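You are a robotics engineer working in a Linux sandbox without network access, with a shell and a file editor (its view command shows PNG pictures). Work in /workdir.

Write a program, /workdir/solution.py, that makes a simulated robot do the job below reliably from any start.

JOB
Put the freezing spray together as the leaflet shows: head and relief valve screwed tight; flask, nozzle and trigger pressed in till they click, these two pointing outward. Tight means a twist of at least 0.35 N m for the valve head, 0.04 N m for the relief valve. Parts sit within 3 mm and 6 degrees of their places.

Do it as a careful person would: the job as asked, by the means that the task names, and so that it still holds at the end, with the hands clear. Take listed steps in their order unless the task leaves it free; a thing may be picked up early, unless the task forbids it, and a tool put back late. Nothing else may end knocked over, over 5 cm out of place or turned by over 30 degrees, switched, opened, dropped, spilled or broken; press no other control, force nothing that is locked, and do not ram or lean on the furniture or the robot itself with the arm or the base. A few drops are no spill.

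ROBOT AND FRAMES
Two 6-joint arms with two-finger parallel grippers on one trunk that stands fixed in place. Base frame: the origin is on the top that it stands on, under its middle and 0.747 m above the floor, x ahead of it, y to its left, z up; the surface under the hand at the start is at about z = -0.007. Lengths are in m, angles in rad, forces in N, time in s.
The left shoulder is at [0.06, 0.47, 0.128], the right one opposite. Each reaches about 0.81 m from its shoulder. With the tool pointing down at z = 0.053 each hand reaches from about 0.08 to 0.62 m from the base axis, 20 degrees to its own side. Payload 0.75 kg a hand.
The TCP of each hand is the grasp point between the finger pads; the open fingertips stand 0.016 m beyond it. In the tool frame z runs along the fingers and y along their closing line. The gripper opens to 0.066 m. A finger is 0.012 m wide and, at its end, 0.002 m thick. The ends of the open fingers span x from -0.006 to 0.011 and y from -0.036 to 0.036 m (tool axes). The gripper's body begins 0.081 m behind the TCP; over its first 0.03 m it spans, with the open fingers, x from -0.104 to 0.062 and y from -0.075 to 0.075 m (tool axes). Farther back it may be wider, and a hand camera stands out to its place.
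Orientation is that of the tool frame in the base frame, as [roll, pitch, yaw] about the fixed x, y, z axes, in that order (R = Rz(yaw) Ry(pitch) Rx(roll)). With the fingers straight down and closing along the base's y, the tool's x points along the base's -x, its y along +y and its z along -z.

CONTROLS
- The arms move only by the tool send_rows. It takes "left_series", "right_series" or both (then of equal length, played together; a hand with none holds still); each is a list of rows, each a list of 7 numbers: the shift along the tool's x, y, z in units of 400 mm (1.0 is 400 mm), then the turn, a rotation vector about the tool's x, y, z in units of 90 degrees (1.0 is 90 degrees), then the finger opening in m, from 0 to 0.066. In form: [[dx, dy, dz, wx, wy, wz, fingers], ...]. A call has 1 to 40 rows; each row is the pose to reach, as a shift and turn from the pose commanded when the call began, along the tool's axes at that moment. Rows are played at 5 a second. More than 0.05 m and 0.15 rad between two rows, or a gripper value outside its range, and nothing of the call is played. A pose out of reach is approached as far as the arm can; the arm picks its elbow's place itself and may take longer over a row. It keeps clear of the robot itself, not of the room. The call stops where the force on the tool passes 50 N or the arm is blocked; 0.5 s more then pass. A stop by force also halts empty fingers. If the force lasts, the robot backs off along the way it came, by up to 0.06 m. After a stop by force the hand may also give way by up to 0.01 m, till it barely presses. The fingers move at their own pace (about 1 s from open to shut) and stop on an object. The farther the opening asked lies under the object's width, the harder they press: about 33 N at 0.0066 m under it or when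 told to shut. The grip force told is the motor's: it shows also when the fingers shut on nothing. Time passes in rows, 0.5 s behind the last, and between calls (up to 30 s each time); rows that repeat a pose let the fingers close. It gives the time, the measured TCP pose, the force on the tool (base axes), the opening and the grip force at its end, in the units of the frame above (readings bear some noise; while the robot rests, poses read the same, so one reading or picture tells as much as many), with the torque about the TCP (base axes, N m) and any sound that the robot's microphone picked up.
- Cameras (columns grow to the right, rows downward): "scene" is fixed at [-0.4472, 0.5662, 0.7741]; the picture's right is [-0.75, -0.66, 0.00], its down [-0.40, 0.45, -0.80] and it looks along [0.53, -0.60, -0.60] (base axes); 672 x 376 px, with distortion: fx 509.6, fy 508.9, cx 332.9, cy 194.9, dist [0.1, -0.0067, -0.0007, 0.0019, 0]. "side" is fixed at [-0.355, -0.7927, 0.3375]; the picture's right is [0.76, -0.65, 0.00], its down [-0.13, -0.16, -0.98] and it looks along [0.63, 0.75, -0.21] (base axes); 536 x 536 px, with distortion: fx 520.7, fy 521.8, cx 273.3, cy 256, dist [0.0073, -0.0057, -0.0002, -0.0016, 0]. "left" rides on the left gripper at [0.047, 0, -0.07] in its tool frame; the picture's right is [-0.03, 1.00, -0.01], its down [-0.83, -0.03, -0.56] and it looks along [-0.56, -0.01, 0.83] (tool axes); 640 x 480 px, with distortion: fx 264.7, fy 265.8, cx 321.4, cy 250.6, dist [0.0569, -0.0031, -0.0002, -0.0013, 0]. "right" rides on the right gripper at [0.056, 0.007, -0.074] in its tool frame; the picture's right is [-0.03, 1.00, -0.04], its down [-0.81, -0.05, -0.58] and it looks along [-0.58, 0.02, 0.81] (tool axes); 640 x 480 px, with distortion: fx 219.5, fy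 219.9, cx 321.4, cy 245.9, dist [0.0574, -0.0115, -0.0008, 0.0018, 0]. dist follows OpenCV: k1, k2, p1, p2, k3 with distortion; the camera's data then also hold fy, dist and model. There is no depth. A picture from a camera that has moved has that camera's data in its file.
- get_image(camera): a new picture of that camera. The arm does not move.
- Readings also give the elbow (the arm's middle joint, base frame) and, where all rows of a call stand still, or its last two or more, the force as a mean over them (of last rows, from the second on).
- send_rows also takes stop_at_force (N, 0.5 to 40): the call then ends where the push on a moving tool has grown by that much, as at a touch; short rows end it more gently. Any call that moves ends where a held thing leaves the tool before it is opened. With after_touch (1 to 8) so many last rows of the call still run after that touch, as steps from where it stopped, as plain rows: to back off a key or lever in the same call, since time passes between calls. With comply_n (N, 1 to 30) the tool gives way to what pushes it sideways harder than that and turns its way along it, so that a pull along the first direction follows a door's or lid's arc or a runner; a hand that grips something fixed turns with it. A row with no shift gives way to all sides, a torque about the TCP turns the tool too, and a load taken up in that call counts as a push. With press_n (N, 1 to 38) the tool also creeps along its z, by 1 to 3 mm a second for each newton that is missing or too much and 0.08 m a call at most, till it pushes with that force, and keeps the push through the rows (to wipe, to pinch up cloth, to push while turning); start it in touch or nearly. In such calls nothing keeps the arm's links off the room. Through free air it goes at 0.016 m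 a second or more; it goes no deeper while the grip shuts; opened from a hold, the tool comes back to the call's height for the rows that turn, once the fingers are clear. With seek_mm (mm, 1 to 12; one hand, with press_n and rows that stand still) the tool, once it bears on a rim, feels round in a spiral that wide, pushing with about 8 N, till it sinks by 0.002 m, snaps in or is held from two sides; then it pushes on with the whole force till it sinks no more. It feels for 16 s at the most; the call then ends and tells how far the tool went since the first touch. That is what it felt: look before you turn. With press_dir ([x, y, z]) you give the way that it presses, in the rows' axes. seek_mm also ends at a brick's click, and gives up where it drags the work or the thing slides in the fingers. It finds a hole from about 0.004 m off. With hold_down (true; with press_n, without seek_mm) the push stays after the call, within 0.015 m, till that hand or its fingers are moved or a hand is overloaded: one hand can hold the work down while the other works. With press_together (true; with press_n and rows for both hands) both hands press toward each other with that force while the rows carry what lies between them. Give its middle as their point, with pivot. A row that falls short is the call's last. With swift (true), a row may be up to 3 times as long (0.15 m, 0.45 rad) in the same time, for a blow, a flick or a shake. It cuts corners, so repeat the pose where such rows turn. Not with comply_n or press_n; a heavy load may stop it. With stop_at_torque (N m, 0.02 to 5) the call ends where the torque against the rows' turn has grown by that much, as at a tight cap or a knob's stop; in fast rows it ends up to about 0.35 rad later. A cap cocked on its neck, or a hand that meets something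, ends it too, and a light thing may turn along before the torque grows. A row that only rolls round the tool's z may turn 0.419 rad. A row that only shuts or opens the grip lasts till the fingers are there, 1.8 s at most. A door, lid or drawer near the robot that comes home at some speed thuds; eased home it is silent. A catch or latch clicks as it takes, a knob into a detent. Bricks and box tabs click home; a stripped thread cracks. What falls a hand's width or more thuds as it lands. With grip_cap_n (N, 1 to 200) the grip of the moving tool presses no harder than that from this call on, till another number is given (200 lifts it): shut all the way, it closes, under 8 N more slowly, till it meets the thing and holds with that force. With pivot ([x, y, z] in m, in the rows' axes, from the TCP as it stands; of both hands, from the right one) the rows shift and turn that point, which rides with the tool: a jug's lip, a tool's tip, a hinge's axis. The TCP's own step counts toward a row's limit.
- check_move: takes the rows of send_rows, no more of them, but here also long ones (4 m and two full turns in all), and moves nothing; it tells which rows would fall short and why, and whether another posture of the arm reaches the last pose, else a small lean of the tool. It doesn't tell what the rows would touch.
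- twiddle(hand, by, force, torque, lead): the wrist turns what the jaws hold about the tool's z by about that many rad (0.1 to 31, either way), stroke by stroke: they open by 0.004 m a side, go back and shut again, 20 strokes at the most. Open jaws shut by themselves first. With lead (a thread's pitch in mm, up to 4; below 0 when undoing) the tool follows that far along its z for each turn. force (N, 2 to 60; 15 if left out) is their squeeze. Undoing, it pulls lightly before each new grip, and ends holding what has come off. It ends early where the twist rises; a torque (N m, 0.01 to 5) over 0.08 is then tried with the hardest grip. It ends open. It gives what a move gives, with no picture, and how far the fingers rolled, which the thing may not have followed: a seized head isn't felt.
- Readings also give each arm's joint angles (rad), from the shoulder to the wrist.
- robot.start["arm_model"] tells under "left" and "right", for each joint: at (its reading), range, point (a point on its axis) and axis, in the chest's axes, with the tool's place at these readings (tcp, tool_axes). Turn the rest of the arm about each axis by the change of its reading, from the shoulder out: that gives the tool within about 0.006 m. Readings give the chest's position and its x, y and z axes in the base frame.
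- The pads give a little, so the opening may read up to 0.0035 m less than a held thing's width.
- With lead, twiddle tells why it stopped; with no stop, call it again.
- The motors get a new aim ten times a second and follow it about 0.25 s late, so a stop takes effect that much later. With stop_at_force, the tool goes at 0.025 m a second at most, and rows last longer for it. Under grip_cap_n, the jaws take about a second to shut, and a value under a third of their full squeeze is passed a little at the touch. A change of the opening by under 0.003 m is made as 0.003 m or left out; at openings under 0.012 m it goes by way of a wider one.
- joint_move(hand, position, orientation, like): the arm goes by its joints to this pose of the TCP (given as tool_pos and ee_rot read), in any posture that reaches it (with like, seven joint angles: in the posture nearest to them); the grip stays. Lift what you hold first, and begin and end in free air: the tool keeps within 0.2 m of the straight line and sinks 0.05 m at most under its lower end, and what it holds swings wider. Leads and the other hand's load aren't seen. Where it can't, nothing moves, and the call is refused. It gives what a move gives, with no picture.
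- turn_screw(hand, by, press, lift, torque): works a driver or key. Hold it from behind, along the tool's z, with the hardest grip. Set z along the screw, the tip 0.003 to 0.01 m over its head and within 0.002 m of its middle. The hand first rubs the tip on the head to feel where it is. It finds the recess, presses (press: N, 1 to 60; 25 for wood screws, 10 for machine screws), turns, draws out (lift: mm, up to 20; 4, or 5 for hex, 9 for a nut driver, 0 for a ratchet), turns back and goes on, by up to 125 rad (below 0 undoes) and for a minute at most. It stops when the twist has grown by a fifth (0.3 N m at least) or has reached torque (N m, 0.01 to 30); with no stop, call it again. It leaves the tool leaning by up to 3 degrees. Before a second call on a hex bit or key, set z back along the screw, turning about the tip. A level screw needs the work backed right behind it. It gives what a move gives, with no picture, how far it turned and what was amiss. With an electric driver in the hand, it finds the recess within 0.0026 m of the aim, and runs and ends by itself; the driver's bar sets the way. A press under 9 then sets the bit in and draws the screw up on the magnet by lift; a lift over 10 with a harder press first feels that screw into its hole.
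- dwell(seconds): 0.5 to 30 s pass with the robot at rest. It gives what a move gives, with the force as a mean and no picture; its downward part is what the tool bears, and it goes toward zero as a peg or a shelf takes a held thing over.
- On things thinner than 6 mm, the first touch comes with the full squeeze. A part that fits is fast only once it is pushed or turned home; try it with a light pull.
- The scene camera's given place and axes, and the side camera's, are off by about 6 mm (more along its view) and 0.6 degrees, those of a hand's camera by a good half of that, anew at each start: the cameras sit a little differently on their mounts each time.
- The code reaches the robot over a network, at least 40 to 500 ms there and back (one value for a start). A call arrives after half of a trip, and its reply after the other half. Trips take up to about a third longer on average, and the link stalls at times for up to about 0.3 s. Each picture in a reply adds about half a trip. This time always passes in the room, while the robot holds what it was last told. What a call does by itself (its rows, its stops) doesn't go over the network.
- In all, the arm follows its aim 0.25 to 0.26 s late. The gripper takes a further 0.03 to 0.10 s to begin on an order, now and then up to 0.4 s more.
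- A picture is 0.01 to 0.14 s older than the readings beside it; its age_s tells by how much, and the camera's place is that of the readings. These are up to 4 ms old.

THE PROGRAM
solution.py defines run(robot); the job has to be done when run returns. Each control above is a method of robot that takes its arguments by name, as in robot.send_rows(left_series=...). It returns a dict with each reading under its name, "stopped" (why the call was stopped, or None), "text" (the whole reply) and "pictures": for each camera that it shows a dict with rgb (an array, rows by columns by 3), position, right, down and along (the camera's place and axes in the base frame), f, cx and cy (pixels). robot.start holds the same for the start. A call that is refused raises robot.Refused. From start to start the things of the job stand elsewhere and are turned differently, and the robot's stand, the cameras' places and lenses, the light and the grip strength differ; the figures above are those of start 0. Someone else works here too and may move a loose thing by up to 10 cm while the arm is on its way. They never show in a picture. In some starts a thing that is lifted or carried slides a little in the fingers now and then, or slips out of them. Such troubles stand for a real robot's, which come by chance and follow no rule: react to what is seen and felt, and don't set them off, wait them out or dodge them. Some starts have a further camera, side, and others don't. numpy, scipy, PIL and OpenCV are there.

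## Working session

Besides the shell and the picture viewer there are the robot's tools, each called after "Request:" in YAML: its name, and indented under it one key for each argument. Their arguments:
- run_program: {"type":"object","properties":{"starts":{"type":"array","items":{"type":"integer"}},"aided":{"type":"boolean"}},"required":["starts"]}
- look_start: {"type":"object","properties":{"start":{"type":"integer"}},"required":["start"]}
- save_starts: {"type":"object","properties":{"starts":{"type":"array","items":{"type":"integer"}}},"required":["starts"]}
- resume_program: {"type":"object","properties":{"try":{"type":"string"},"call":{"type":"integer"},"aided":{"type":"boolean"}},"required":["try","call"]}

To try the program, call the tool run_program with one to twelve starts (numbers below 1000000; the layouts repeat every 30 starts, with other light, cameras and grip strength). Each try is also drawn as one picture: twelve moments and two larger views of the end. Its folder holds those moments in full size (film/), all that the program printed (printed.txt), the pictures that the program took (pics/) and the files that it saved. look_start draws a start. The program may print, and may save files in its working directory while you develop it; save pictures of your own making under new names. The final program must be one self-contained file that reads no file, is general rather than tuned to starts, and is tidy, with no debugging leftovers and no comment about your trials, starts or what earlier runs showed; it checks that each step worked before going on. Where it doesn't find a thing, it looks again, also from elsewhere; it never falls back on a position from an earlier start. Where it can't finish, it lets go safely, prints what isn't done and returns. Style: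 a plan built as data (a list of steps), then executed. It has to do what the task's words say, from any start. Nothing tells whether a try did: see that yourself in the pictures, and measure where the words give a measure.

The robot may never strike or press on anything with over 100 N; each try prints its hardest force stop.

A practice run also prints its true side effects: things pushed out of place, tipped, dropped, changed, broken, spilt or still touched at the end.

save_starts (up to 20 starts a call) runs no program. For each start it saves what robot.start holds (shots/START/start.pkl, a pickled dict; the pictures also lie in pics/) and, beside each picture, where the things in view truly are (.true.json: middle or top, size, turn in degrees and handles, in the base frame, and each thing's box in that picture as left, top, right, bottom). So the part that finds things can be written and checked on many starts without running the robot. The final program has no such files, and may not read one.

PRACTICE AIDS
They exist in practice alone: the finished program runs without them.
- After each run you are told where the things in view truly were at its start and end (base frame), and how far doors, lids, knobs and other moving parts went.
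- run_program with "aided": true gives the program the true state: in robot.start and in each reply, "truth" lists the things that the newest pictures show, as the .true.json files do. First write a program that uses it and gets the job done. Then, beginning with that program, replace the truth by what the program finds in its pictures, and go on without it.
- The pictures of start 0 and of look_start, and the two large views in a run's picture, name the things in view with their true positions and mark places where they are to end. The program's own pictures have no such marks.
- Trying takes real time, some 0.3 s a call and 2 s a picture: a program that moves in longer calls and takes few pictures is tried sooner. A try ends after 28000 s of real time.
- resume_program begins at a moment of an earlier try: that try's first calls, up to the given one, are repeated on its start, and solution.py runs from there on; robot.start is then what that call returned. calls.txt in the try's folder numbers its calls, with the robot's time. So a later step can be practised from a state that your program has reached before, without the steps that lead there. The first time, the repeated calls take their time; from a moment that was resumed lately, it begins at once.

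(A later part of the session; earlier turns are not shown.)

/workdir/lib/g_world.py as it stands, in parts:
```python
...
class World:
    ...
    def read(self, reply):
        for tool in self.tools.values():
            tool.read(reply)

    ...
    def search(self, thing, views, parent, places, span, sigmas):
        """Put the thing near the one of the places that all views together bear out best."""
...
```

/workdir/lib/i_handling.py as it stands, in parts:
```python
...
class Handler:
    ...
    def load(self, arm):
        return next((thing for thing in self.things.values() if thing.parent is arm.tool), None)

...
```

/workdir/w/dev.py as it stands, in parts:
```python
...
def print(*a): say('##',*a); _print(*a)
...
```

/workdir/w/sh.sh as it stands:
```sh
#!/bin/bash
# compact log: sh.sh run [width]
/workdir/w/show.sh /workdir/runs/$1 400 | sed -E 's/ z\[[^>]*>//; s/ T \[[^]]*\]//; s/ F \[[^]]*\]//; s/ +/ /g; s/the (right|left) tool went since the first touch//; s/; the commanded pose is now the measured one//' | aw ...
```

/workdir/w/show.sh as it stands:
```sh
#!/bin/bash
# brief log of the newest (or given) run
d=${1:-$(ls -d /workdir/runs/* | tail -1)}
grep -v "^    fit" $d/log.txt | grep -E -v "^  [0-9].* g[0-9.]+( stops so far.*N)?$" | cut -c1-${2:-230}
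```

Request:
run_program:
  starts: [130,131,132,133,134,135,138,141]
  aided: true

```text
start 130: the program ran to its end; ended at 1317 s after 771 calls; force stops 0; side effects: none; picture: runs/078_start130/film.png
truly, at the start (base frame, m): spray foot middle [0.17, 0.026, 0.004], turned -89.0 degrees; insulating sleeve middle [0.305, 0.169, 0.027], turned -97.0 degrees; seal ring middle [0.101, -0.137, 0.008]; dip tube middle [0.111, -0.214, 0.054], turned 162.0 degrees; spray flask middle [0.235, 0.22, 0.053], turned -96.0 degrees; valve head middle [0.117, 0.214, 0.015], turned -84.0 degrees; relief valve middle [0.028, -0.165, 0.014], turned 66.0 degrees; spray nozzle middle [-0.038, -0.212, 0.038], turned -151.0 degrees; spray trigger middle [0.008, -0.27, 0.034], turned 29.0 degrees; leaflet middle [0.468, -0.021, 0.133], turned -109.0 degrees; drying beads tub middle [0.475, -0.551, 0.027], turned -94.0 degrees; spray parts stand middle [0.049, -0.203, 0.042], turned -151.0 degrees
truly, at the end (base frame, m): spray foot middle [0.119, -0.012, 0.004], turned 113.0 degrees; insulating sleeve middle [0.12, -0.012, 0.053], turned -163.0 degrees; seal ring middle [0.117, -0.015, 0.103]; dip tube middle [0.119, -0.013, 0.084], turned -34.0 degrees; spray flask middle [0.119, -0.012, 0.061], turned 65.0 degrees; valve head middle [0.119, -0.012, 0.128], turned 6.0 degrees; relief valve middle [0.119, -0.012, 0.156], turned -111.0 degrees; spray nozzle middle [0.149, -0.04, -0.001], turned -152.0 degrees; spray trigger middle [0.088, -0.015, 0.128], turned 5.0 degrees; spray parts stand middle [0.05, -0.207, 0.042], turned -151.0 degrees; drying beads tub middle [0.475, -0.551, 0.027], turned -94.0 degrees
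Setback (lay the seal ring round the neck): stopped in row 4 (right hand): the held thing left the tool; the commanded pose is now the measured one
Setback (press the nozzle on, pointing outward): the nozzle does not point outward
Setback (press the nozzle on, pointing outward): the nozzle is not where it was
Setback (press the nozzle on, pointing outward): not found: nozzle
Setback (press the nozzle on, pointing outward): not found: nozzle
Not done: press the nozzle on, pointing outward; check that the valve head is still tight; clear the hands and check the spray
772 calls, 3426 s, cpu 131 s

start 131: the program ran to its end; ended at 1535 s after 853 calls; force stops 0; side effects: none; picture: runs/078_start131/film.png
truly, at the start (base frame, m): spray foot middle [0.171, 0.113, 0.011], turned -119.0 degrees; insulating sleeve middle [0.156, 0.304, 0.034], turned -75.0 degrees; seal ring middle [0.033, -0.165, 0.016]; dip tube middle [0.106, -0.178, 0.06], turned 147.0 degrees; spray flask middle [0.227, 0.222, 0.059], turned -64.0 degrees; valve head middle [0.151, 0.211, 0.022], turned -60.0 degrees; relief valve middle [0.026, -0.231, 0.021], turned -139.0 degrees; spray nozzle middle [0.064, -0.321, 0.045], turned 55.0 degrees; spray trigger middle [0.127, -0.291, 0.041], turned 100.0 degrees; leaflet middle [0.403, 0.07, 0.13], turned -89.0 degrees; drying beads tub middle [0.43, -0.608, 0.042], turned -87.0 degrees; spray parts stand middle [0.077, -0.232, 0.048], turned -80.0 degrees
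truly, at the end (base frame, m): spray foot middle [0.124, -0.036, 0.011], turned -165.0 degrees; insulating sleeve middle [0.125, -0.037, 0.059], turned -81.0 degrees; seal ring middle [0.122, -0.037, 0.11]; dip tube middle [0.125, -0.037, 0.091], turned -5.0 degrees; spray flask middle [0.125, -0.036, 0.068], turned 146.0 degrees; valve head middle [0.125, -0.036, 0.135], turned 1.0 degrees; relief valve middle [0.125, -0.036, 0.162], turned -144.0 degrees; spray nozzle middle [0.066, -0.32, 0.048], turned 61.0 degrees; spray trigger middle [0.094, -0.038, 0.135], turned 7.0 degrees; spray parts stand middle [0.077, -0.233, 0.048], turned -80.0 degrees; drying beads tub middle [0.43, -0.608, 0.042], turned -87.0 degrees; leaflet middle [0.403, 0.07, 0.13], turned -89.0 degrees
Setback (find the parts): not found: nozzle
Setback (find the parts): not found: nozzle
Setback (press the nozzle on, pointing outward): the right arm does not reach
Setback (press the nozzle on, pointing outward): the right arm does not reach
Setback (press the nozzle on, pointing outward): the right arm does not reach
Setback (press the nozzle on, pointing outward): the right arm does not reach
Not done: press the nozzle on, pointing outward; check that the valve head is still tight; clear the hands and check the spray
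854 calls, 3928 s, cpu 118 s

start 132: the program ran to its end; ended at 1110 s after 811 calls; force stops 0; side effects: none; picture: runs/078_start132/film.png
truly, at the start (base frame, m): spray foot middle [0.199, 0.099, 0.012], turned -107.0 degrees; insulating sleeve middle [0.277, 0.368, 0.035], turned -81.0 degrees; seal ring middle [0.098, -0.08, 0.016]; dip tube middle [0.174, -0.074, 0.061], turned -160.0 degrees; spray flask middle [0.27, 0.254, 0.06], turned -131.0 degrees; valve head middle [0.102, 0.333, 0.023], turned -82.0 degrees; relief valve middle [0.128, -0.153, 0.022], turned -55.0 degrees; spray nozzle middle [0.165, -0.221, 0.046], turned -64.0 degrees; spray trigger middle [0.225, -0.179, 0.041], turned 116.0 degrees; leaflet middle [0.438, 0.077, 0.127], turned -87.0 degrees; spray parts stand middle [0.16, -0.134, 0.049], turned -64.0 degrees
truly, at the end (base frame, m): spray foot middle [0.117, 0.045, 0.012], turned -9.0 degrees; insulating sleeve middle [0.117, 0.046, 0.06], turned -21.0 degrees; seal ring middle [0.115, 0.045, 0.109]; dip tube middle [0.117, 0.044, 0.091], turned -23.0 degrees; spray flask middle [0.117, 0.045, 0.068], turned 3.0 degrees; valve head middle [0.117, 0.045, 0.135], turned 8.0 degrees; relief valve middle [0.117, 0.045, 0.162], turned -134.0 degrees; spray nozzle middle [0.161, 0.05, 0.168], turned 8.0 degrees; spray trigger middle [0.087, 0.04, 0.135], turned 8.0 degrees; spray parts stand middle [0.16, -0.134, 0.049], turned -64.0 degrees; drying beads tub middle [0.484, -0.576, 0.032], turned -106.0 degrees; leaflet middle [0.438, 0.077, 0.127], turned -87.0 degrees
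Setback (stand the foot where both hands reach it): the foot is not where it was
The spray is put together.
812 calls, 3709 s, cpu 128 s

start 133: the program ran to its end; ended at 1009 s after 719 calls; force stops 0; side effects: none; picture: runs/078_start133/film.png
truly, at the start (base frame, m): spray foot middle [0.183, 0.085, 0.01], turned -84.0 degrees; insulating sleeve middle [0.104, 0.341, 0.034], turned -92.0 degrees; seal ring middle [0.183, -0.14, 0.015]; dip tube middle [0.23, -0.192, 0.06], turned -83.0 degrees; spray flask middle [0.21, 0.269, 0.059], turned -88.0 degrees; valve head middle [0.045, 0.274, 0.021], turned -45.0 degrees; relief valve middle [0.159, -0.197, 0.02], turned -85.0 degrees; spray nozzle middle [0.105, -0.283, 0.045], turned -46.0 degrees; spray trigger middle [0.172, -0.293, 0.04], turned 60.0 degrees; leaflet middle [0.411, 0.169, 0.13], turned -85.0 degrees; spray parts stand middle [0.173, -0.215, 0.048], turned -120.0 degrees; drying beads tub middle [0.55, -0.467, 0.043], turned -58.0 degrees
truly, at the end (base frame, m): spray foot middle [0.112, -0.023, 0.01], turned -166.0 degrees; insulating sleeve middle [0.112, -0.023, 0.059], turned -153.0 degrees; seal ring middle [0.111, -0.021, 0.109]; dip tube middle [0.112, -0.024, 0.09], turned 151.0 degrees; spray flask middle [0.112, -0.023, 0.067], turned 151.0 degrees; valve head middle [0.112, -0.023, 0.134], turned 12.0 degrees; relief valve middle [0.112, -0.023, 0.162], turned 169.0 degrees; spray nozzle middle [0.155, -0.012, 0.166], turned 16.0 degrees; spray trigger middle [0.082, -0.031, 0.134], turned 18.0 degrees; spray parts stand middle [0.17, -0.218, 0.048], turned -121.0 degrees; leaflet middle [0.411, 0.169, 0.13], turned -85.0 degrees; drying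 beads tub middle [0.55, -0.467, 0.043], turned -58.0 degrees
Setback (lay the seal ring round the neck): stopped in row 4 (right hand): the held thing left the tool; the commanded pose is now the measured one
The spray is put together.
720 calls, 2734 s, cpu 111 s

start 134: the program ran to its end; ended at 728 s after 484 calls; force stops 0; side effects: none; picture: runs/078_start134/film.png
truly, at the start (base frame, m): spray foot middle [0.101, 0.153, 0.005], turned -109.0 degrees; insulating sleeve middle [0.288, 0.359, 0.029], turned -80.0 degrees; seal ring middle [0.234, -0.069, 0.009]; dip tube middle [0.286, -0.117, 0.055], turned 166.0 degrees; spray flask middle [0.296, 0.251, 0.054], turned -125.0 degrees; valve head middle [0.077, 0.33, 0.016], turned -84.0 degrees; relief valve middle [0.219, -0.115, 0.015], turned 151.0 degrees; spray nozzle middle [0.169, -0.21, 0.039], turned -112.0 degrees; spray trigger middle [0.242, -0.226, 0.035], turned 68.0 degrees; spray parts stand middle [0.231, -0.147, 0.043], turned -112.0 degrees; leaflet middle [0.481, 0.108, 0.135], turned -78.0 degrees; drying beads tub middle [0.56, -0.439, 0.04], turned -51.0 degrees
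truly, at the end (base frame, m): spray foot middle [0.121, -0.011, 0.005], turned -70.0 degrees; insulating sleeve middle [0.121, -0.011, 0.054], turned -18.0 degrees; seal ring middle [0.122, -0.011, 0.104]; dip tube middle [0.121, -0.01, 0.085], turned 166.0 degrees; spray flask middle [0.121, -0.011, 0.062], turned -126.0 degrees; valve head middle [0.121, -0.011, 0.137], turned -129.0 degrees; relief valve middle [0.218, -0.116, 0.015], turned 151.0 degrees; spray nozzle middle [0.169, -0.21, 0.039], turned -112.0 degrees; spray trigger middle [0.242, -0.226, 0.035], turned 68.0 degrees; spray parts stand middle [0.231, -0.148, 0.043], turned -112.0 degrees; leaflet middle [0.481, 0.108, 0.135], turned -78.0 degrees; drying beads tub middle [0.56, -0.439, 0.04], turned -51.0 degrees
Setback (centre the seal ring on the flask's shoulder): a move was refused: it found no way there; nothing moved
Setback (centre the seal ring on the flask's shoulder): a move was refused: it found no way there; nothing moved
Setback (hold the spray steady): a move was refused: it found no way there; nothing moved
Setback (hold the spray steady): a move was refused: it found no way there; nothing moved
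Setback (hold the spray steady): a move was refused: it found no way there; nothing moved
Setback (hold the spray steady): a move was refused: it found no way there; nothing moved
Not done: hold the spray steady; screw the valve head tight; screw the relief valve on tight; turn the pegs clear of the holding hand; press the trigger on, pointing outward; press the nozzle on, pointing outward; check that the valve head is still tight; clear the hands and check the spray
478 calls, 1062 s, cpu 78 s

start 135: the program ran to its end; ended at 1036 s after 746 calls; force stops 0; side effects: none; picture: runs/078_start135/film.png
truly, at the start (base frame, m): spray foot middle [0.185, 0.06, 0.006], turned -97.0 degrees; insulating sleeve middle [0.037, 0.271, 0.029], turned -115.0 degrees; seal ring middle [0.108, -0.092, 0.01]; dip tube middle [0.164, -0.133, 0.056], turned 5.0 degrees; spray flask middle [0.174, 0.251, 0.055], turned -69.0 degrees; valve head middle [0.014, 0.128, 0.017], turned -106.0 degrees; relief valve middle [0.084, -0.166, 0.016], turned -122.0 degrees; spray nozzle middle [0.058, -0.237, 0.04], turned -106.0 degrees; spray trigger middle [0.132, -0.245, 0.036], turned 74.0 degrees; leaflet middle [0.493, 0.003, 0.134], turned -85.0 degrees; spray parts stand middle [0.114, -0.169, 0.043], turned -106.0 degrees; drying beads tub middle [0.607, -0.502, 0.038], turned -115.0 degrees
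truly, at the end (base frame, m): spray foot middle [0.175, 0.008, 0.006], turned 81.0 degrees; insulating sleeve middle [0.175, 0.009, 0.055], turned -70.0 degrees; seal ring middle [0.172, 0.01, 0.105]; dip tube middle [0.175, 0.008, 0.086], turned 148.0 degrees; spray flask middle [0.175, 0.008, 0.062], turned 88.0 degrees; valve head middle [0.175, 0.008, 0.13], turned 14.0 degrees; relief valve middle [0.175, 0.008, 0.157], turned 151.0 degrees; spray nozzle middle [0.218, 0.019, 0.162], turned 15.0 degrees; spray trigger middle [0.144, 0.0, 0.13], turned 14.0 degrees; spray parts stand middle [0.114, -0.169, 0.043], turned -106.0 degrees
The spray is put together.
747 calls, 3196 s, cpu 111 s

start 138: the program ran to its end; ended at 1075 s after 723 calls; force stops 0; side effects: none; picture: runs/078_start138/film.png
truly, at the start (base frame, m): spray foot middle [0.211, 0.041, 0.01], turned -97.0 degrees; insulating sleeve middle [0.353, 0.317, 0.033], turned -109.0 degrees; seal ring middle [0.045, -0.111, 0.014]; dip tube middle [0.116, -0.131, 0.058], turned 123.0 degrees; spray flask middle [0.27, 0.218, 0.057], turned -103.0 degrees; valve head middle [0.089, 0.261, 0.02], turned -53.0 degrees; relief valve middle [0.043, -0.186, 0.02], turned 168.0 degrees; spray nozzle middle [0.047, -0.258, 0.043], turned -89.0 degrees; spray trigger middle [0.117, -0.245, 0.039], turned 91.0 degrees; leaflet middle [0.48, -0.059, 0.138], turned -110.0 degrees; spray parts stand middle [0.079, -0.179, 0.047], turned -89.0 degrees; drying beads tub middle [0.506, -0.533, 0.033], turned -141.0 degrees
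truly, at the end (base frame, m): spray foot middle [0.138, -0.017, 0.01], turned 117.0 degrees; insulating sleeve middle [0.138, -0.017, 0.057], turned -42.0 degrees; seal ring middle [0.137, -0.016, 0.106]; dip tube middle [0.138, -0.017, 0.088], turned -43.0 degrees; spray flask middle [0.138, -0.017, 0.065], turned 89.0 degrees; valve head middle [0.138, -0.017, 0.131], turned 9.0 degrees; relief valve middle [0.138, -0.017, 0.158], turned 160.0 degrees; spray nozzle middle [0.181, -0.01, 0.163], turned 9.0 degrees; spray trigger middle [0.108, -0.021, 0.131], turned 8.0 degrees; spray parts stand middle [0.079, -0.182, 0.047], turned -89.0 degrees; drying beads tub middle [0.506, -0.533, 0.033], turned -141.0 degrees
The spray is put together.
724 calls, 2908 s, cpu 115 s

start 141: the program ran to its end; ended at 850 s after 509 calls; force stops 0; side effects: none; picture: runs/078_start141/film.png
truly, at the start (base frame, m): spray foot middle [0.172, 0.113, 0.009], turned -103.0 degrees; insulating sleeve middle [0.326, 0.361, 0.032], turned -96.0 degrees; seal ring middle [0.14, -0.077, 0.014]; dip tube middle [0.212, -0.038, 0.056], turned 22.0 degrees; spray flask middle [0.282, 0.213, 0.056], turned -60.0 degrees; valve head middle [0.083, 0.27, 0.02], turned -93.0 degrees; relief valve middle [0.19, -0.119, 0.019], turned -111.0 degrees; spray nozzle middle [0.218, -0.203, 0.042], turned -58.0 degrees; spray trigger middle [0.27, -0.156, 0.038], turned 122.0 degrees; leaflet middle [0.462, 0.003, 0.132], turned -80.0 degrees; spray parts stand middle [0.204, -0.121, 0.045], turned -58.0 degrees
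truly, at the end (base frame, m): spray foot middle [0.119, 0.026, 0.009], turned -43.0 degrees; insulating sleeve middle [0.119, 0.025, 0.056], turned -15.0 degrees; seal ring middle [0.118, 0.027, 0.104]; dip tube middle [0.197, 0.006, 0.01], turned 4.0 degrees; spray flask middle [0.119, 0.026, 0.063], turned -59.0 degrees; valve head middle [0.083, 0.27, 0.02], turned -93.0 degrees; relief valve middle [0.19, -0.119, 0.019], turned -111.0 degrees; spray nozzle middle [0.218, -0.203, 0.042], turned -58.0 degrees; spray trigger middle [0.27, -0.156, 0.038], turned 122.0 degrees; spray parts stand middle [0.204, -0.121, 0.045], turned -58.0 degrees
Setback (hang the dip tube into the flask): the tube is not where it was
Setback (hang the dip tube into the flask): not found: tube
Setback (hang the dip tube into the flask): not found: tube
Setback (hang the dip tube into the flask): not found: tube
Not done: hang the dip tube into the flask; set the valve head on the neck; hold the spray steady; screw the valve head tight; screw the relief valve on tight; turn the pegs clear of the holding hand; press the trigger on, pointing outward; press the nozzle on, pointing outward; check that the valve head is still tight; clear the hands and check the spray
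510 calls, 1433 s, cpu 88 s
```

```bash
cd /workdir && export OMP_NUM_THREADS=1 OPENBLAS_NUM_THREADS=1; python3 w/ring2.py 078; for s in 130 134; do echo "--- $s"; w/sh.sh 078_start$s 150 | tail -42; done
```

```text
078_start130 k0.97 z115.7 1.6@-160 r22.2 | z111.4 1.5@-158 r22.1 | z110.0 1.7@-165 r22.2 | z109.0 1.7@-163 r22.4 | z109.0 3.9@171 r22.9
078_start131 k0.95 z115.0 1.1@78 r22.2 | z111.6 1.4@65 r22.3 | z110.3 1.7@84 r22.1 | z109.0 2.1@113 r22.2 | z108.5 2.7@59 r22.6
078_start132 k0.96 z115.0 1.1@-68 r22.3 | z111.6 2.0@-108 r22.3 | z110.2 1.8@-109 r22.1 | z108.9 2.2@-99 r22.4 | z108.7 3.0@-178 r22.4
078_start133 k0.97 z114.5 1.8@-1 r22.5 | z111.6 1.8@40 r22.4 | z110.0 1.8@38 r22.3 | z109.0 2.0@42 r22.2 | z108.8 3.4@-12 r22.4
078_start135 k0.97 z115.9 1.1@112 r22.1 | z112.1 1.9@137 r22.2 | z109.9 1.5@154 r22.2 | z109.0 1.5@165 r22.2 | z108.5 3.3@60 r22.9
078_start138 k0.95 z115.2 1.7@126 r22.1 | z111.6 1.5@131 r22.2 | z110.4 1.5@143 r22.2 | z109.8 1.4@119 r22.3 | z108.7 2.4@44 r21.9
--- 130
== 11 face call 589 real 2623 k 0.969
search head 1 True [121.5 -8.9 105.5] 7 <head [0.12, -0.009, 0.125] y7.0 t0
== 12 mount trigger call 592 real 2634 k 0.969
in hand trigger swing -61 [ 1. 0.1 -0.3] [ 1.6 -0.6] op -0.8
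 626 t1077.8 {right: 2} [105. -14.2 164.6] op12.6 g33.0 heard: snap
sink left 4.3 True
yaw 0.7 trigger[-0.7 -0.6 -0.5]y0t0
seen trigger[-0.1 0.1 0.2]t0 / trigger[-0.7 -0.6 -0.5]y0t0 
== 13 mount nozzle call 632 real 2802 k 0.969
in hand nozzle swing -61 [ 0.3 -0.1 1.1] [0.3 0.9] op -0.7
sink left -1.9 False
 680 t1165.1 {right: 4} [139.2 -11.7 193.4] op20.4 g0.0 heard: thud
yaw -0.4 nozzle[ 35. -22.7 -157.2]y-163t110
sink left -3.1 False
yaw -0.4 nozzle[ 35. -22.7 -157.2]y-163t111
yaw -0.4 nozzle[ 35. -22.7 -157.2]y-163t111
yaw -0.4 nozzle[ 35. -22.7 -157.2]y-163t111
yaw -0.4 nozzle[ 35. -22.7 -157.2]y-163t111
yaw -0.4 nozzle[ 35. -22.7 -157.2]y-163t111
yaw -0.4 nozzle[ 35. -22.7 -157.2]y-163t111
## Setback (press the nozzle on, pointing outward): the nozzle does not point outward
== None recover call 705 real 3114 k 0.968
== 13 mount nozzle call 709 real 3148 k 0.968
search nozzle 1 False [138.7 -7.8 144.9] 6 <nozzle [0.146, -0.04, -0.001] y-154.0 t109
## Setback (press the nozzle on, pointing outward): the nozzle is not where it was
== None recover call 711 real 3155 k 0.968
search nozzle 1 False [16.4 0. 37. ] -0 <nozzle [0.146, -0.039, -0.001] y-154.0 t108
== 13 mount nozzle call 716 real 3174 k 0.968
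search nozzle 4 False [16.4 0. 37. ] -0 <nozzle [0.147, -0.04, -0.001] y-154.0 t109
search nozzle 5 False [16.4 0. 37. ] -0 <nozzle [0.148, -0.04, -0.001] y-154.0 t109
## Setback (press the nozzle on, pointing outward): not found: nozzle
== None recover call 734 real 3250 k 0.968
search nozzle 1 False [16.4 0. 37. ] -0 <nozzle [0.148, -0.04, -0.001] y-154.0 t109
== 13 mount nozzle call 739 real 3270 k 0.968
search nozzle 4 False [16.4 0. 37. ] -0 <nozzle [0.149, -0.04, -0.001] y-153.0 t107
search nozzle 5 False [16.4 0. 37. ] -0 <nozzle [0.149, -0.04, -0.001] y-153.0 t107
## Setback (press the nozzle on, pointing outward): not found: nozzle
== None recover call 757 real 3362 k 0.968
search nozzle 1 False [16.4 0. 37. ] -0 <nozzle [0.149, -0.04, -0.001] y-152.0 t107
== None give_up call 762 real 3385 k 0.968
## Not done: press the nozzle on, pointing outward; check that the valve head is still tight; clear the hands and check the spray
## 772 calls, 3426 s, cpu 131 s
--- 134
 270 t440.2 {left: 2} [110.4 -16.5 126.7] op66.0 g0.0 left hand out of reach, approached as far as the arm can: row 1 (row 1: the arm would meet the r
 273 t443.0 {left: 2} [110.7 -17.5 125.5] op66.0 g0.1 left hand out of reach, approached as far as the arm can: row 1 (row 1: the arm would meet the r
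 276 t445.8 {left: 2} [110.2 -18.6 125.8] op66.0 g0.0 left hand out of reach, approached as far as the arm can: row 1 (row 1: the arm would meet the r
 279 t448.6 {left: 2} [109.9 -19.1 124.8] op66.0 g0.1 left hand out of reach, approached as far as the arm can: row 1 (row 1: the arm would meet the r
## Setback (centre the seal ring on the flask's shoulder): a move was refused: it found no way there; nothing moved
== None recover call 279 real 698 k 0.972
== 5 centre_ring call 282 real 702 k 0.972
centre [-0.2 -1.3] true [-0.3 -0.6]
centre [ 0.8 -0.5] true [ 0.7 -0.5]
centre [ 0.6 -0.5] true [ 0.4 -0.8]
centre [ 0.7 -0. ] true [ 1. -0.1]
== 6 mount tube call 351 real 897 k 0.973
in hand tube swing 0 [-0. 0.1 0.5] [-12.2 0.8] op -1.2
sink left -0.3 False
seen tube[-0. 0. 0.1]t0 / tube[0. 0. 0.5]y-68t0 
== 7 mount head call 400 real 965 k 0.973
in hand head swing -15 [ 0.7 -0. 0.6] [ 9.6 -0. ] op -0.3
sink left -1.2 False
seen head[0. 0.2 6.7]t0 / head[0. 0. 6.3]y-3t0 
== 8 steady call 448 real 1036 k 0.973
 463 t713.9 {left: 2} [ 87.8 -16.3 77.4] op65.3 g0.1 left hand out of reach, approached as far as the arm can: row 1 (row 1: the arm would meet the ro
 466 t716.7 {left: 2} [ 87.6 -16.4 78.3] op65.3 g0.0 left hand out of reach, approached as far as the arm can: row 1 (row 1: the arm would meet the ro
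 469 t719.5 {left: 2} [ 87.7 -16.4 78.2] op65.3 g0.1 left hand out of reach, approached as far as the arm can: row 1 (row 1: the arm would meet the ro
 472 t722.3 {left: 2} [ 87.8 -16.4 78.3] op65.3 g0.1 left hand out of reach, approached as far as the arm can: row 1 (row 1: the arm would meet the ro
## Setback (hold the spray steady): a move was refused: it found no way there; nothing moved
== None recover call 472 real 1059 k 0.973
== 8 steady call 472 real 1059 k 0.973
 473 t723.5 {left: 3} [ 87.7 -16.4 78.3] op65.3 g0.2 left hand out of reach, approached as far as the arm can: row 1 (row 1: the arm would meet the ro
## Setback (hold the spray steady): a move was refused: it found no way there; nothing moved
== None recover call 473 real 1060 k 0.973
== 8 steady call 473 real 1060 k 0.973
 474 t724.6 {left: 3} [ 87.7 -16.4 78.3] op65.3 g0.1 left hand out of reach, approached as far as the arm can: row 1 (row 1: the arm would meet the ro
## Setback (hold the spray steady): a move was refused: it found no way there; nothing moved
== None recover call 474 real 1060 k 0.973
== 8 steady call 474 real 1060 k 0.973
 475 t725.8 {left: 3} [ 87.7 -16.4 78.3] op65.3 g0.1 left hand out of reach, approached as far as the arm can: row 1 (row 1: the arm would meet the ro
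## Setback (hold the spray steady): a move was refused: it found no way there; nothing moved
== None recover call 475 real 1061 k 0.973
== None give_up call 475 real 1061 k 0.973
 477 t728.0 {left: 3} [ 87.7 -16.5 78.3] op65.3 g0.0 left hand out of reach, approached as far as the arm can: row 1 (row 1: the arm would meet the ro
## Not done: hold the spray steady; screw the valve head tight; screw the relief valve on tight; turn the pegs clear of the holding hand; press the tr
## 478 calls, 1062 s, cpu 78 s
```

```bash
cd /workdir && export OMP_NUM_THREADS=1 OPENBLAS_NUM_THREADS=1; cat w/ring2.py; cat w/ring3.py; for s in 130 131 132 133 135 138; do echo "--- $s"; grep -E "^centre" runs/078_start$s/log.txt | tail -2;  grep -c "^centre" runs/078_start$s/log.txt; done
```

```text
import pickle,numpy as np,sys,glob,os
np.set_printoptions(precision=1,suppress=True,linewidth=200)
for p in sorted(sum([glob.glob(f'/workdir/runs/{a}*/log.pkl') for a in sys.argv[1:]],[])):
    L=pickle.load(open(p,'rb')); R=[]
    for i,r in enumerate(L):
        T={t['name']:t for t in r.get('truth',[])}
        if not all(n in T for n in('seal ring','spray flask','valve head','spray parts stand')): continue
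        t,f,h=T['seal ring'],T['spray flask'],T['valve head']; k=T['spray parts stand']['size'][0]/.22
        if np.hypot(*(np.subtract(t['centre'],f['centre'])[:2]))>.012 or f['tilt']>1: continue
        if not(np.hypot(*(np.subtract(h['centre'],f['centre'])[:2]))<.004 and h['centre'][2]<.15): continue
        o=np.r_[h['centre'][:2],f['foot_top_z'][1]]
        c=(np.array(t['corners'])-o)*1000; s=np.linalg.lstsq(np.c_[2*c[:,:2],np.ones(4)],(c[:,:2]**2).sum(1),rcond=None)[0]
        e=(2*s[:2]+(t['centre']-o)[:2]*1000)/3; a=-np.radians(f['yaw']); e=np.array([[np.cos(a),-np.sin(a)],[np.sin(a),np.cos(a)]])@e
        R.append([i,h['yaw']-f['yaw'],(h['foot_top_z'][0]-o[2])*1000/k+127,*e,np.sqrt(s[2]+s[0]**2+s[1]**2)/k])
    if len(R)<10: continue
    R=np.array(R); R[:,1]=np.degrees(np.unwrap(np.radians(R[:,1]))); R[:,1]-=R[:,1].min()
    if R[:,1].max()<500 or R[:,2].min()>109.5: continue
    out=[]
    for lo,hi in((700,9999),(360,700),(150,360),(40,150),(0,40)):
        c=R[(R[:,1]>=lo)&(R[:,1]<hi)]
        if len(c): m=c.mean(0); out.append(f'z{m[2]:.1f} {np.hypot(*m[3:5]):.1f}@{np.degrees(np.arctan2(m[4],m[3])):.0f} r{m[5]:.1f}')
    print(p.split('/')[-2],f'k{k:.2f}',' | '.join(out))
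import pickle,numpy as np,sys,glob,os
for run in sys.argv[1:]:
    L=pickle.load(open(f'/workdir/runs/{run}/log.pkl','rb')); R=[]
    for i,r in enumerate(L):
        T={t['name']:t for t in r.get('truth',[])}
        if 'time' not in r or not all(n in T for n in('seal ring','spray flask','valve head','spray parts stand')): continue
        t,f,h=T['seal ring'],T['spray flask'],T['valve head']; k=T['spray parts stand']['size'][0]/.22
        if not(np.hypot(*(np.subtract(h['centre'],f['centre'])[:2]))<.006 and h['centre'][2]<.15): continue
        o=np.r_[np.array(h['centre'][:2])*.63+.37*np.array(f['centre'][:2]),f['foot_top_z'][1]]
        c=(np.array(t['corners'])-o)*1000; s=np.linalg.lstsq(np.c_[2*c[:,:2],np.ones(4)],(c[:,:2]**2).sum(1),rcond=None)[0]
        e=(s[:2]+(t['centre']-o)[:2]*1000)/2; side='left' if 'left_series' in r['kw'] else 'right'
        R.append([i,h['yaw']-f['yaw'],(h['centre'][2]-f['centre'][2])*1000/k+63.5-24.4,*e,f['yaw'],r[side+'_wrist_torque'][2],r[side+'_ft_force'][2],f['tilt'],h['tilt']])
    R=np.array(R); R[:,1]=np.degrees(np.unwrap(np.radians(R[:,1]))); n=np.argmax(R[:,6]>.52); R[:,1]-=R[n,1]; print(run); last=None
    for m in R[:n+1]:
        if m[1]<300 and(last is None or abs(m[1]-last[1])>4 or np.hypot(*(m-last)[3:5])>.7): print(f'{m[1]:.0f}:z{m[2]:.0f} {np.hypot(*m[3:5]):.1f}@{np.degrees(np.arctan2(m[4],m[3])):.0f} T{m[6]*100:.0f} F{m[7]:.0f}',end=' | '); last=m
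    print()
--- 130
centre [-0.8  0.9] true [-0.6  1.3]
centre [0.1 0.5] true [-0.1  0.9]
7
--- 131
centre [0.8 0.4] true [ 0.3 -0.1]
centre [-0.1 -0. ] true [0.2 0.1]
4
--- 132
centre [-1.3  0.4] true [-1.   0.6]
centre [-0.4 -0.6] true [-1.2  0.2]
4
--- 133
centre [-0.3 -0.6] true [-0.7 -0.8]
1
--- 135
centre [1.3 0. ] true [1.8 0.6]
centre [0.2 0. ] true [1.1 0.8]
3
--- 138
centre [-0.2  0.9] true [-0.2  0.9]
centre [0.5 0.7] true [0.6 0.2]
5
```

```bash
cd /workdir && export OMP_NUM_THREADS=1 OPENBLAS_NUM_THREADS=1; python3 - <<'E'
import pickle
L=pickle.load(open('runs/078_start135/log.pkl','rb'))
for r in L[::-1]:
    T={t['name']:t for t in r.get('truth',[])}
    if 'seal ring' in T: print(T['seal ring']); print(T['spray flask']); print(T['valve head']); break
E
python3 w/ring3.py 078_start130 078_start131 078_start132 078_start133 078_start135 078_start138
```

```text
{'name': 'seal ring', 'centre': [0.172, 0.01, 0.105], 'corners': [[0.194, 0.014, 0.103], [0.165, 0.03, 0.106], [0.15, 0.009, 0.106], [0.183, -0.01, 0.103]], 'top_z': 0.106}
{'name': 'spray flask', 'centre': [0.175, 0.008, 0.062], 'size': [0.047, 0.047, 0.123], 'yaw': 88.0, 'tilt': 0, 'foot_top_z': [0.001, 0.124]}
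{'name': 'valve head', 'centre': [0.175, 0.008, 0.13], 'size': [0.05, 0.05, 0.048], 'yaw': 14.0, 'tilt': 0, 'foot_top_z': [0.106, 0.154]}
078_start130
299:z111 1.8@90 T1 F-2 | 269:z111 1.9@103 T-1 F-2 | 240:z110 1.8@83 T1 F0 | 212:z110 1.8@80 T6 F-0 | 183:z110 1.8@84 T8 F0 | 154:z110 1.3@92 T5 F-2 | 125:z109 1.8@93 T4 F-1 | 96:z109 1.7@86 T5 F-0 | 67:z109 1.9@87 T6 F6 | 38:z109 3.4@76 T4 F-0 | 13:z109 4.7@52 T30 F10 | 13:z109 4.8@62 T-5 F2 | 0:z109 4.0@45 T10 F-2 | 1:z109 4.1@11 T8 F-2 | 1:z109 3.9@-17 T6 F-1 | 1:z109 3.8@-54 T14 F-0 | 1:z109 4.4@-88 T14 F1 | 0:z109 3.5@-107 T79 F0 | 
078_start131
291:z110 2.0@-9 T9 F-5 | 262:z110 1.9@2 T5 F1 | 232:z110 1.3@-3 T12 F-0 | 203:z109 2.0@6 T7 F6 | 173:z109 1.9@20 T8 F-1 | 144:z109 1.9@25 T7 F7 | 114:z109 2.3@29 T9 F8 | 85:z109 2.1@23 T10 F-10 | 58:z109 1.8@27 T12 F-7 | 32:z109 2.1@10 T14 F-7 | 15:z108 2.5@-45 T20 F6 | 10:z109 2.4@-65 T18 F1 | 3:z108 2.4@-113 T23 F2 | 3:z108 2.1@-94 T-5 F4 | 3:z108 2.5@-119 T5 F6 | 3:z108 3.2@-124 T2 F15 | 0:z108 2.9@-107 T26 F11 | 
078_start132
278:z111 1.9@88 T5 F1 | 248:z110 1.9@88 T7 F0 | 220:z110 2.0@87 T10 F-0 | 191:z110 1.9@82 T3 F-6 | 162:z110 1.8@96 T3 F-4 | 134:z110 2.2@92 T8 F0 | 106:z110 1.8@92 T7 F2 | 77:z110 2.7@91 T6 F-4 | 77:z110 2.0@103 T-1 F2 | 56:z110 3.0@61 T10 F1 | 30:z109 2.9@39 T13 F3 | 8:z109 3.1@-9 T30 F-0 | 10:z109 2.7@-23 T-2 F1 | 10:z109 3.2@-11 T0 F16 | 8:z109 3.3@5 T20 F9 | 4:z109 3.2@-7 T22 F18 | 
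078_start133
271:z110 1.9@-47 T2 F-1 | 183:z110 2.2@-60 T8 F-3 | 183:z109 1.5@-49 T-3 F-5 | 154:z109 1.7@-52 T4 F-4 | 124:z109 1.7@-52 T4 F-2 | 94:z109 2.2@-57 T8 F-1 | 95:z109 1.5@-48 T-1 F-6 | 65:z109 3.0@-44 T7 F-1 | 35:z109 2.2@-112 T12 F-3 | 8:z108 2.8@-124 T29 F0 | 10:z108 3.6@-119 T-1 F7 | 4:z108 3.6@-118 T22 F20 | 
078_start135
288:z110 2.0@60 T10 F-0 | 260:z110 1.9@70 T6 F1 | 232:z110 1.3@46 T7 F0 | 202:z110 1.4@78 T1 F0 | 172:z109 1.6@69 T-3 F-2 | 145:z110 1.3@57 T3 F1 | 117:z110 1.4@49 T3 F1 | 87:z109 1.4@54 T4 F-1 | 87:z109 1.7@89 T-2 F-1 | 58:z109 2.6@46 T11 F8 | 30:z109 3.0@-21 T7 F7 | 13:z109 3.3@-37 T17 F4 | 2:z109 3.0@-72 T39 F8 | 
078_start138
293:z111 2.0@27 T13 F0 | 293:z111 1.2@34 T-5 F-4 | 204:z110 1.4@39 T8 F1 | 115:z110 1.4@39 T4 F1 | 85:z110 2.3@-14 T5 F1 | 55:z110 3.2@-59 T11 F2 | 26:z110 2.1@-32 T16 F3 | 27:z109 1.4@-14 T-3 F4 | 3:z109 1.7@-86 T30 F2 | 4:z109 2.3@-62 T25 F17 | 0:z110 1.8@-81 T36 F12 | 0:z109 2.1@-63 T44 F11 | 0:z109 1.7@-84 T60 F12 | 
```

```bash
cd /workdir && export OMP_NUM_THREADS=1 OPENBLAS_NUM_THREADS=1; cat > w/ring4.py <<'E'
import pickle,numpy as np,sys,re
for run in sys.argv[1:]:
    L=pickle.load(open(f'/workdir/runs/{run}/log.pkl','rb')); R=[]
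    marks={int(m[0]):int(m[1]) for m in re.findall(r'^== (\d+) .*call (\d+)',open(f'/workdir/runs/{run}/log.txt').read(),re.M)[::-1]}
    t0=0
    for i,r in enumerate(L):
        T={t['name']:t for t in r.get('truth',[])}; t0=r.get('time',t0)
        if i<marks[6]-3 or not all(n in T for n in('seal ring','spray flask')): continue
        t,f=T['seal ring'],T['spray flask']
        o=np.mean([T[n]['centre'][:2] for n in('spray flask','insulating sleeve','spray foot') if n in T],0)
        c=(np.array(t['corners'])[:,:2]-o)*1000; s=np.linalg.lstsq(np.c_[2*c,np.ones(4)],(c**2).sum(1),rcond=None)[0]
        R.append([i,t0,*(2*s[:2]+(t['centre'][:2]-o)*1000)/3])
    R=np.array(R); print(run,{k:marks[k] for k in(6,7,8,9)})
    for a in range(marks[6]-3,marks[9]+60,12):
        c=R[(R[:,0]>=a)&(R[:,0]<a+12)]
        if len(c): m=c.mean(0); print(f'{a}:({m[2]:.1f},{m[3]:.1f})',end=' ')
    print()
E
python3 w/ring4.py 078_start130 078_start131 078_start132 078_start133 078_start135 078_start138
```

```text
078_start130 {6: 307, 7: 349, 8: 387, 9: 402}
304:(-0.1,0.9) 316:(-0.1,0.9) 328:(-0.1,0.9) 340:(-0.1,0.9) 352:(-0.1,0.9) 364:(-0.1,0.9) 376:(-0.0,1.1) 388:(-0.1,1.3) 400:(-0.4,1.4) 412:(-0.3,1.5) 424:(-0.1,1.5) 436:(0.1,1.7) 448:(0.6,2.0) 460:(3.3,1.1) 
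078_start131 {6: 352, 7: 411, 8: 464, 9: 483}
349:(0.2,0.1) 361:(0.2,0.1) 373:(0.2,0.1) 385:(0.2,0.1) 397:(0.2,-0.1) 409:(0.2,-0.5) 421:(0.2,-0.5) 433:(0.1,-0.2) 445:(-0.1,0.2) 457:(1.1,0.0) 469:(1.1,0.2) 481:(1.1,0.0) 493:(1.1,0.1) 505:(1.4,-0.3) 517:(1.2,-0.6) 529:(1.7,-0.1) 541:(1.9,1.0) 
078_start132 {6: 294, 7: 349, 8: 409, 9: 421}
291:(-1.2,0.2) 303:(-1.2,0.2) 315:(-1.2,0.2) 327:(-1.2,0.2) 339:(-1.2,0.2) 351:(-1.2,0.2) 363:(-1.2,0.2) 375:(-1.2,0.2) 387:(-1.2,0.2) 399:(-0.9,0.1) 411:(-0.7,0.1) 423:(-1.2,0.1) 435:(-1.2,0.8) 447:(-0.4,1.7) 459:(0.1,1.6) 471:(0.0,1.8) 
078_start133 {6: 228, 7: 283, 8: 326, 9: 340}
225:(-0.7,-0.8) 237:(-0.7,-0.8) 249:(-0.7,-0.8) 261:(-0.7,-0.8) 273:(-0.7,-0.7) 285:(-0.7,-0.8) 297:(-0.7,-0.8) 309:(-0.7,-0.9) 321:(-0.3,-1.7) 333:(-0.3,-1.7) 345:(0.2,-1.7) 357:(1.0,-1.4) 369:(1.3,-1.6) 381:(0.9,-1.8) 393:(-1.7,-2.8) 
078_start135 {6: 219, 7: 279, 8: 322, 9: 342}
216:(1.1,0.8) 228:(1.1,0.8) 240:(1.1,0.8) 252:(1.1,0.8) 264:(1.1,0.8) 276:(1.1,0.8) 288:(1.1,0.8) 300:(1.1,0.8) 312:(1.0,0.4) 324:(0.9,0.3) 336:(0.8,0.6) 348:(0.8,0.8) 360:(1.0,0.8) 372:(0.9,1.4) 384:(0.7,1.6) 396:(0.9,0.9) 
078_start138 {6: 289, 7: 345, 8: 385, 9: 397}
286:(0.6,0.2) 298:(0.6,0.2) 310:(0.6,0.2) 322:(0.6,0.2) 334:(0.6,0.4) 346:(0.7,0.5) 358:(0.7,0.5) 370:(0.9,0.4) 382:(2.0,0.3) 394:(1.6,0.3) 406:(1.0,0.6) 418:(1.6,0.5) 430:(1.6,0.3) 442:(0.9,-1.8) 454:(0.6,-2.2) 
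```

```bash
cd /workdir && export OMP_NUM_THREADS=1 OPENBLAS_NUM_THREADS=1; python3 w/ring2.py 03 04 05 06 07 | grep -v ^078 | sed -E 's/z1[0-9.]+ //g'; cat > w/ring5.py <<'E'
# ring shape in the flask's frame, averaged over spans of calls
import pickle,numpy as np,sys,re
np.set_printoptions(precision=1,suppress=True,linewidth=200)
def rows(run):
    L=pickle.load(open(f'/workdir/runs/{run}/log.pkl','rb')); R=[]
    for i,r in enumerate(L):
        T={t['name']:t for t in r.get('truth',[])}
        if 'time' not in r or not all(n in T for n in('seal ring','spray flask','valve head')): continue
        t,f,h=T['seal ring'],T['spray flask'],T['valve head']
        if not(np.hypot(*(np.subtract(h['centre'],f['centre'])[:2]))<.006 and h['centre'][2]<.15): continue
        o=np.r_[np.array(h['centre'][:2])*.6+.4*np.array(f['centre'][:2]),f['centre'][2]]
        a=-np.radians(f['yaw']); M=np.array([[np.cos(a),-np.sin(a),0],[np.sin(a),np.cos(a),0],[0,0,1]])
        R.append(np.r_[i,h['yaw']-f['yaw'],((np.vstack([t['centre'],t['corners']])-o)@M.T).ravel()*1000])
    return np.array(R)
if __name__=='__main__':
  for run in sys.argv[1:]:
    R=rows(run); m10=int(re.search(r'^== 10 .*call (\d+)',open(f'/workdir/runs/{run}/log.txt').read(),re.M)[1]); print(run,end=' ')
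    for a in range(m10-5,int(R[-1,0]),50):
        c=R[(R[:,0]>=a)&(R[:,0]<a+50)]
        if len(c): print(f'{np.hypot(*c[:,2:4].mean(0)):.1f}',end=' ')
    c=R[R[:,0]>m10].mean(0)[2:].reshape(5,3); print('|',*[f'{np.hypot(*p[:2]):.1f}@{np.degrees(np.arctan2(p[1],p[0])):.0f}z{p[2]:.1f}' for p in c])
E
python3 w/ring5.py 078_start{130,131,132,133,135,138}
```

```text
038_start0 k1.00 1.6@75 r22.2 | 2.2@73 r22.2 | 1.9@67 r22.3 | 1.9@78 r22.1 | 3.0@12 r22.2
038_start7 k0.94 2.0@-86 r22.4 | 1.9@-82 r22.6 | 2.2@-90 r22.2 | 1.9@-84 r22.5 | 3.3@-124 r22.7
042_start1 k0.97 1.5@80 r22.0 | 1.4@100 r22.2 | 1.3@123 r22.2 | 2.0@70 r22.1 | 1.6@15 r22.1
043_start22 k0.98 1.7@95 r22.2 | 1.5@100 r22.0 | 1.1@104 r22.1 | 1.7@170 r22.2 | 3.3@109 r22.8
043_start28 k0.94 2.2@-142 r22.2 | 2.4@-147 r22.2 | 2.1@-148 r22.3 | 2.9@176 r22.9 | 3.5@112 r22.8
043_start29 k0.99 1.8@153 r22.3 | 1.5@147 r22.2 | 1.9@154 r22.1 | 2.0@-171 r22.8 | 3.1@155 r22.6
043_start6 k0.96 1.5@-5 r22.2 | 1.5@3 r22.2 | 1.1@11 r22.2 | 3.4@117 r22.4 | 3.4@76 r22.6
057_start20 k0.96 1.7@11 r22.2 | 2.0@1 r22.3 | 2.0@7 r22.3 | 2.2@16 r22.3 | 3.1@-17 r22.8
057_start22 k0.98 1.3@69 r22.2 | 1.4@55 r22.2 | 1.6@82 r22.2 | 1.8@88 r22.1 | 2.7@34 r22.6
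067_start17 k1.00 1.7@-12 r22.2 | 1.9@-17 r22.2 | 1.7@-19 r22.2 | 0.8@-139 r22.2 | 1.5@128 r22.4
078_start130 3.7 3.6 3.5 3.7 3.6 3.7 | 3.7@175z42.0 17.9@-55z40.4 18.6@42z40.4 24.7@144z40.9 24.2@-159z40.4
078_start131 2.6 2.3 2.4 2.4 2.6 2.5 | 2.4@56z41.7 5.0@137z41.1 5.2@-52z40.9 8.8@18z40.6 11.5@52z41.8
078_start132 2.6 2.8 2.7 3.0 3.0 3.0 2.0 | 2.8@173z41.6 1.6@16z40.1 8.3@156z41.6 9.4@179z40.6 4.0@-93z40.2
078_start133 3.2 3.5 3.5 3.5 3.4 3.1 3.4 | 3.3@-25z41.9 14.9@166z40.3 14.8@-95z40.3 21.3@-23z42.1 12.0@65z41.3
078_start135 3.2 3.7 3.5 3.4 3.3 3.5 3.7 | 3.5@63z42.7 1.8@1z42.1 5.4@42z42.4 7.9@54z42.7 3.1@99z41.5
078_start138 1.4 1.2 1.3 1.4 1.4 1.4 | 1.3@43z41.2 12.9@-164z39.6 15.0@-77z39.7 15.6@13z41.1 14.6@92z41.1
```

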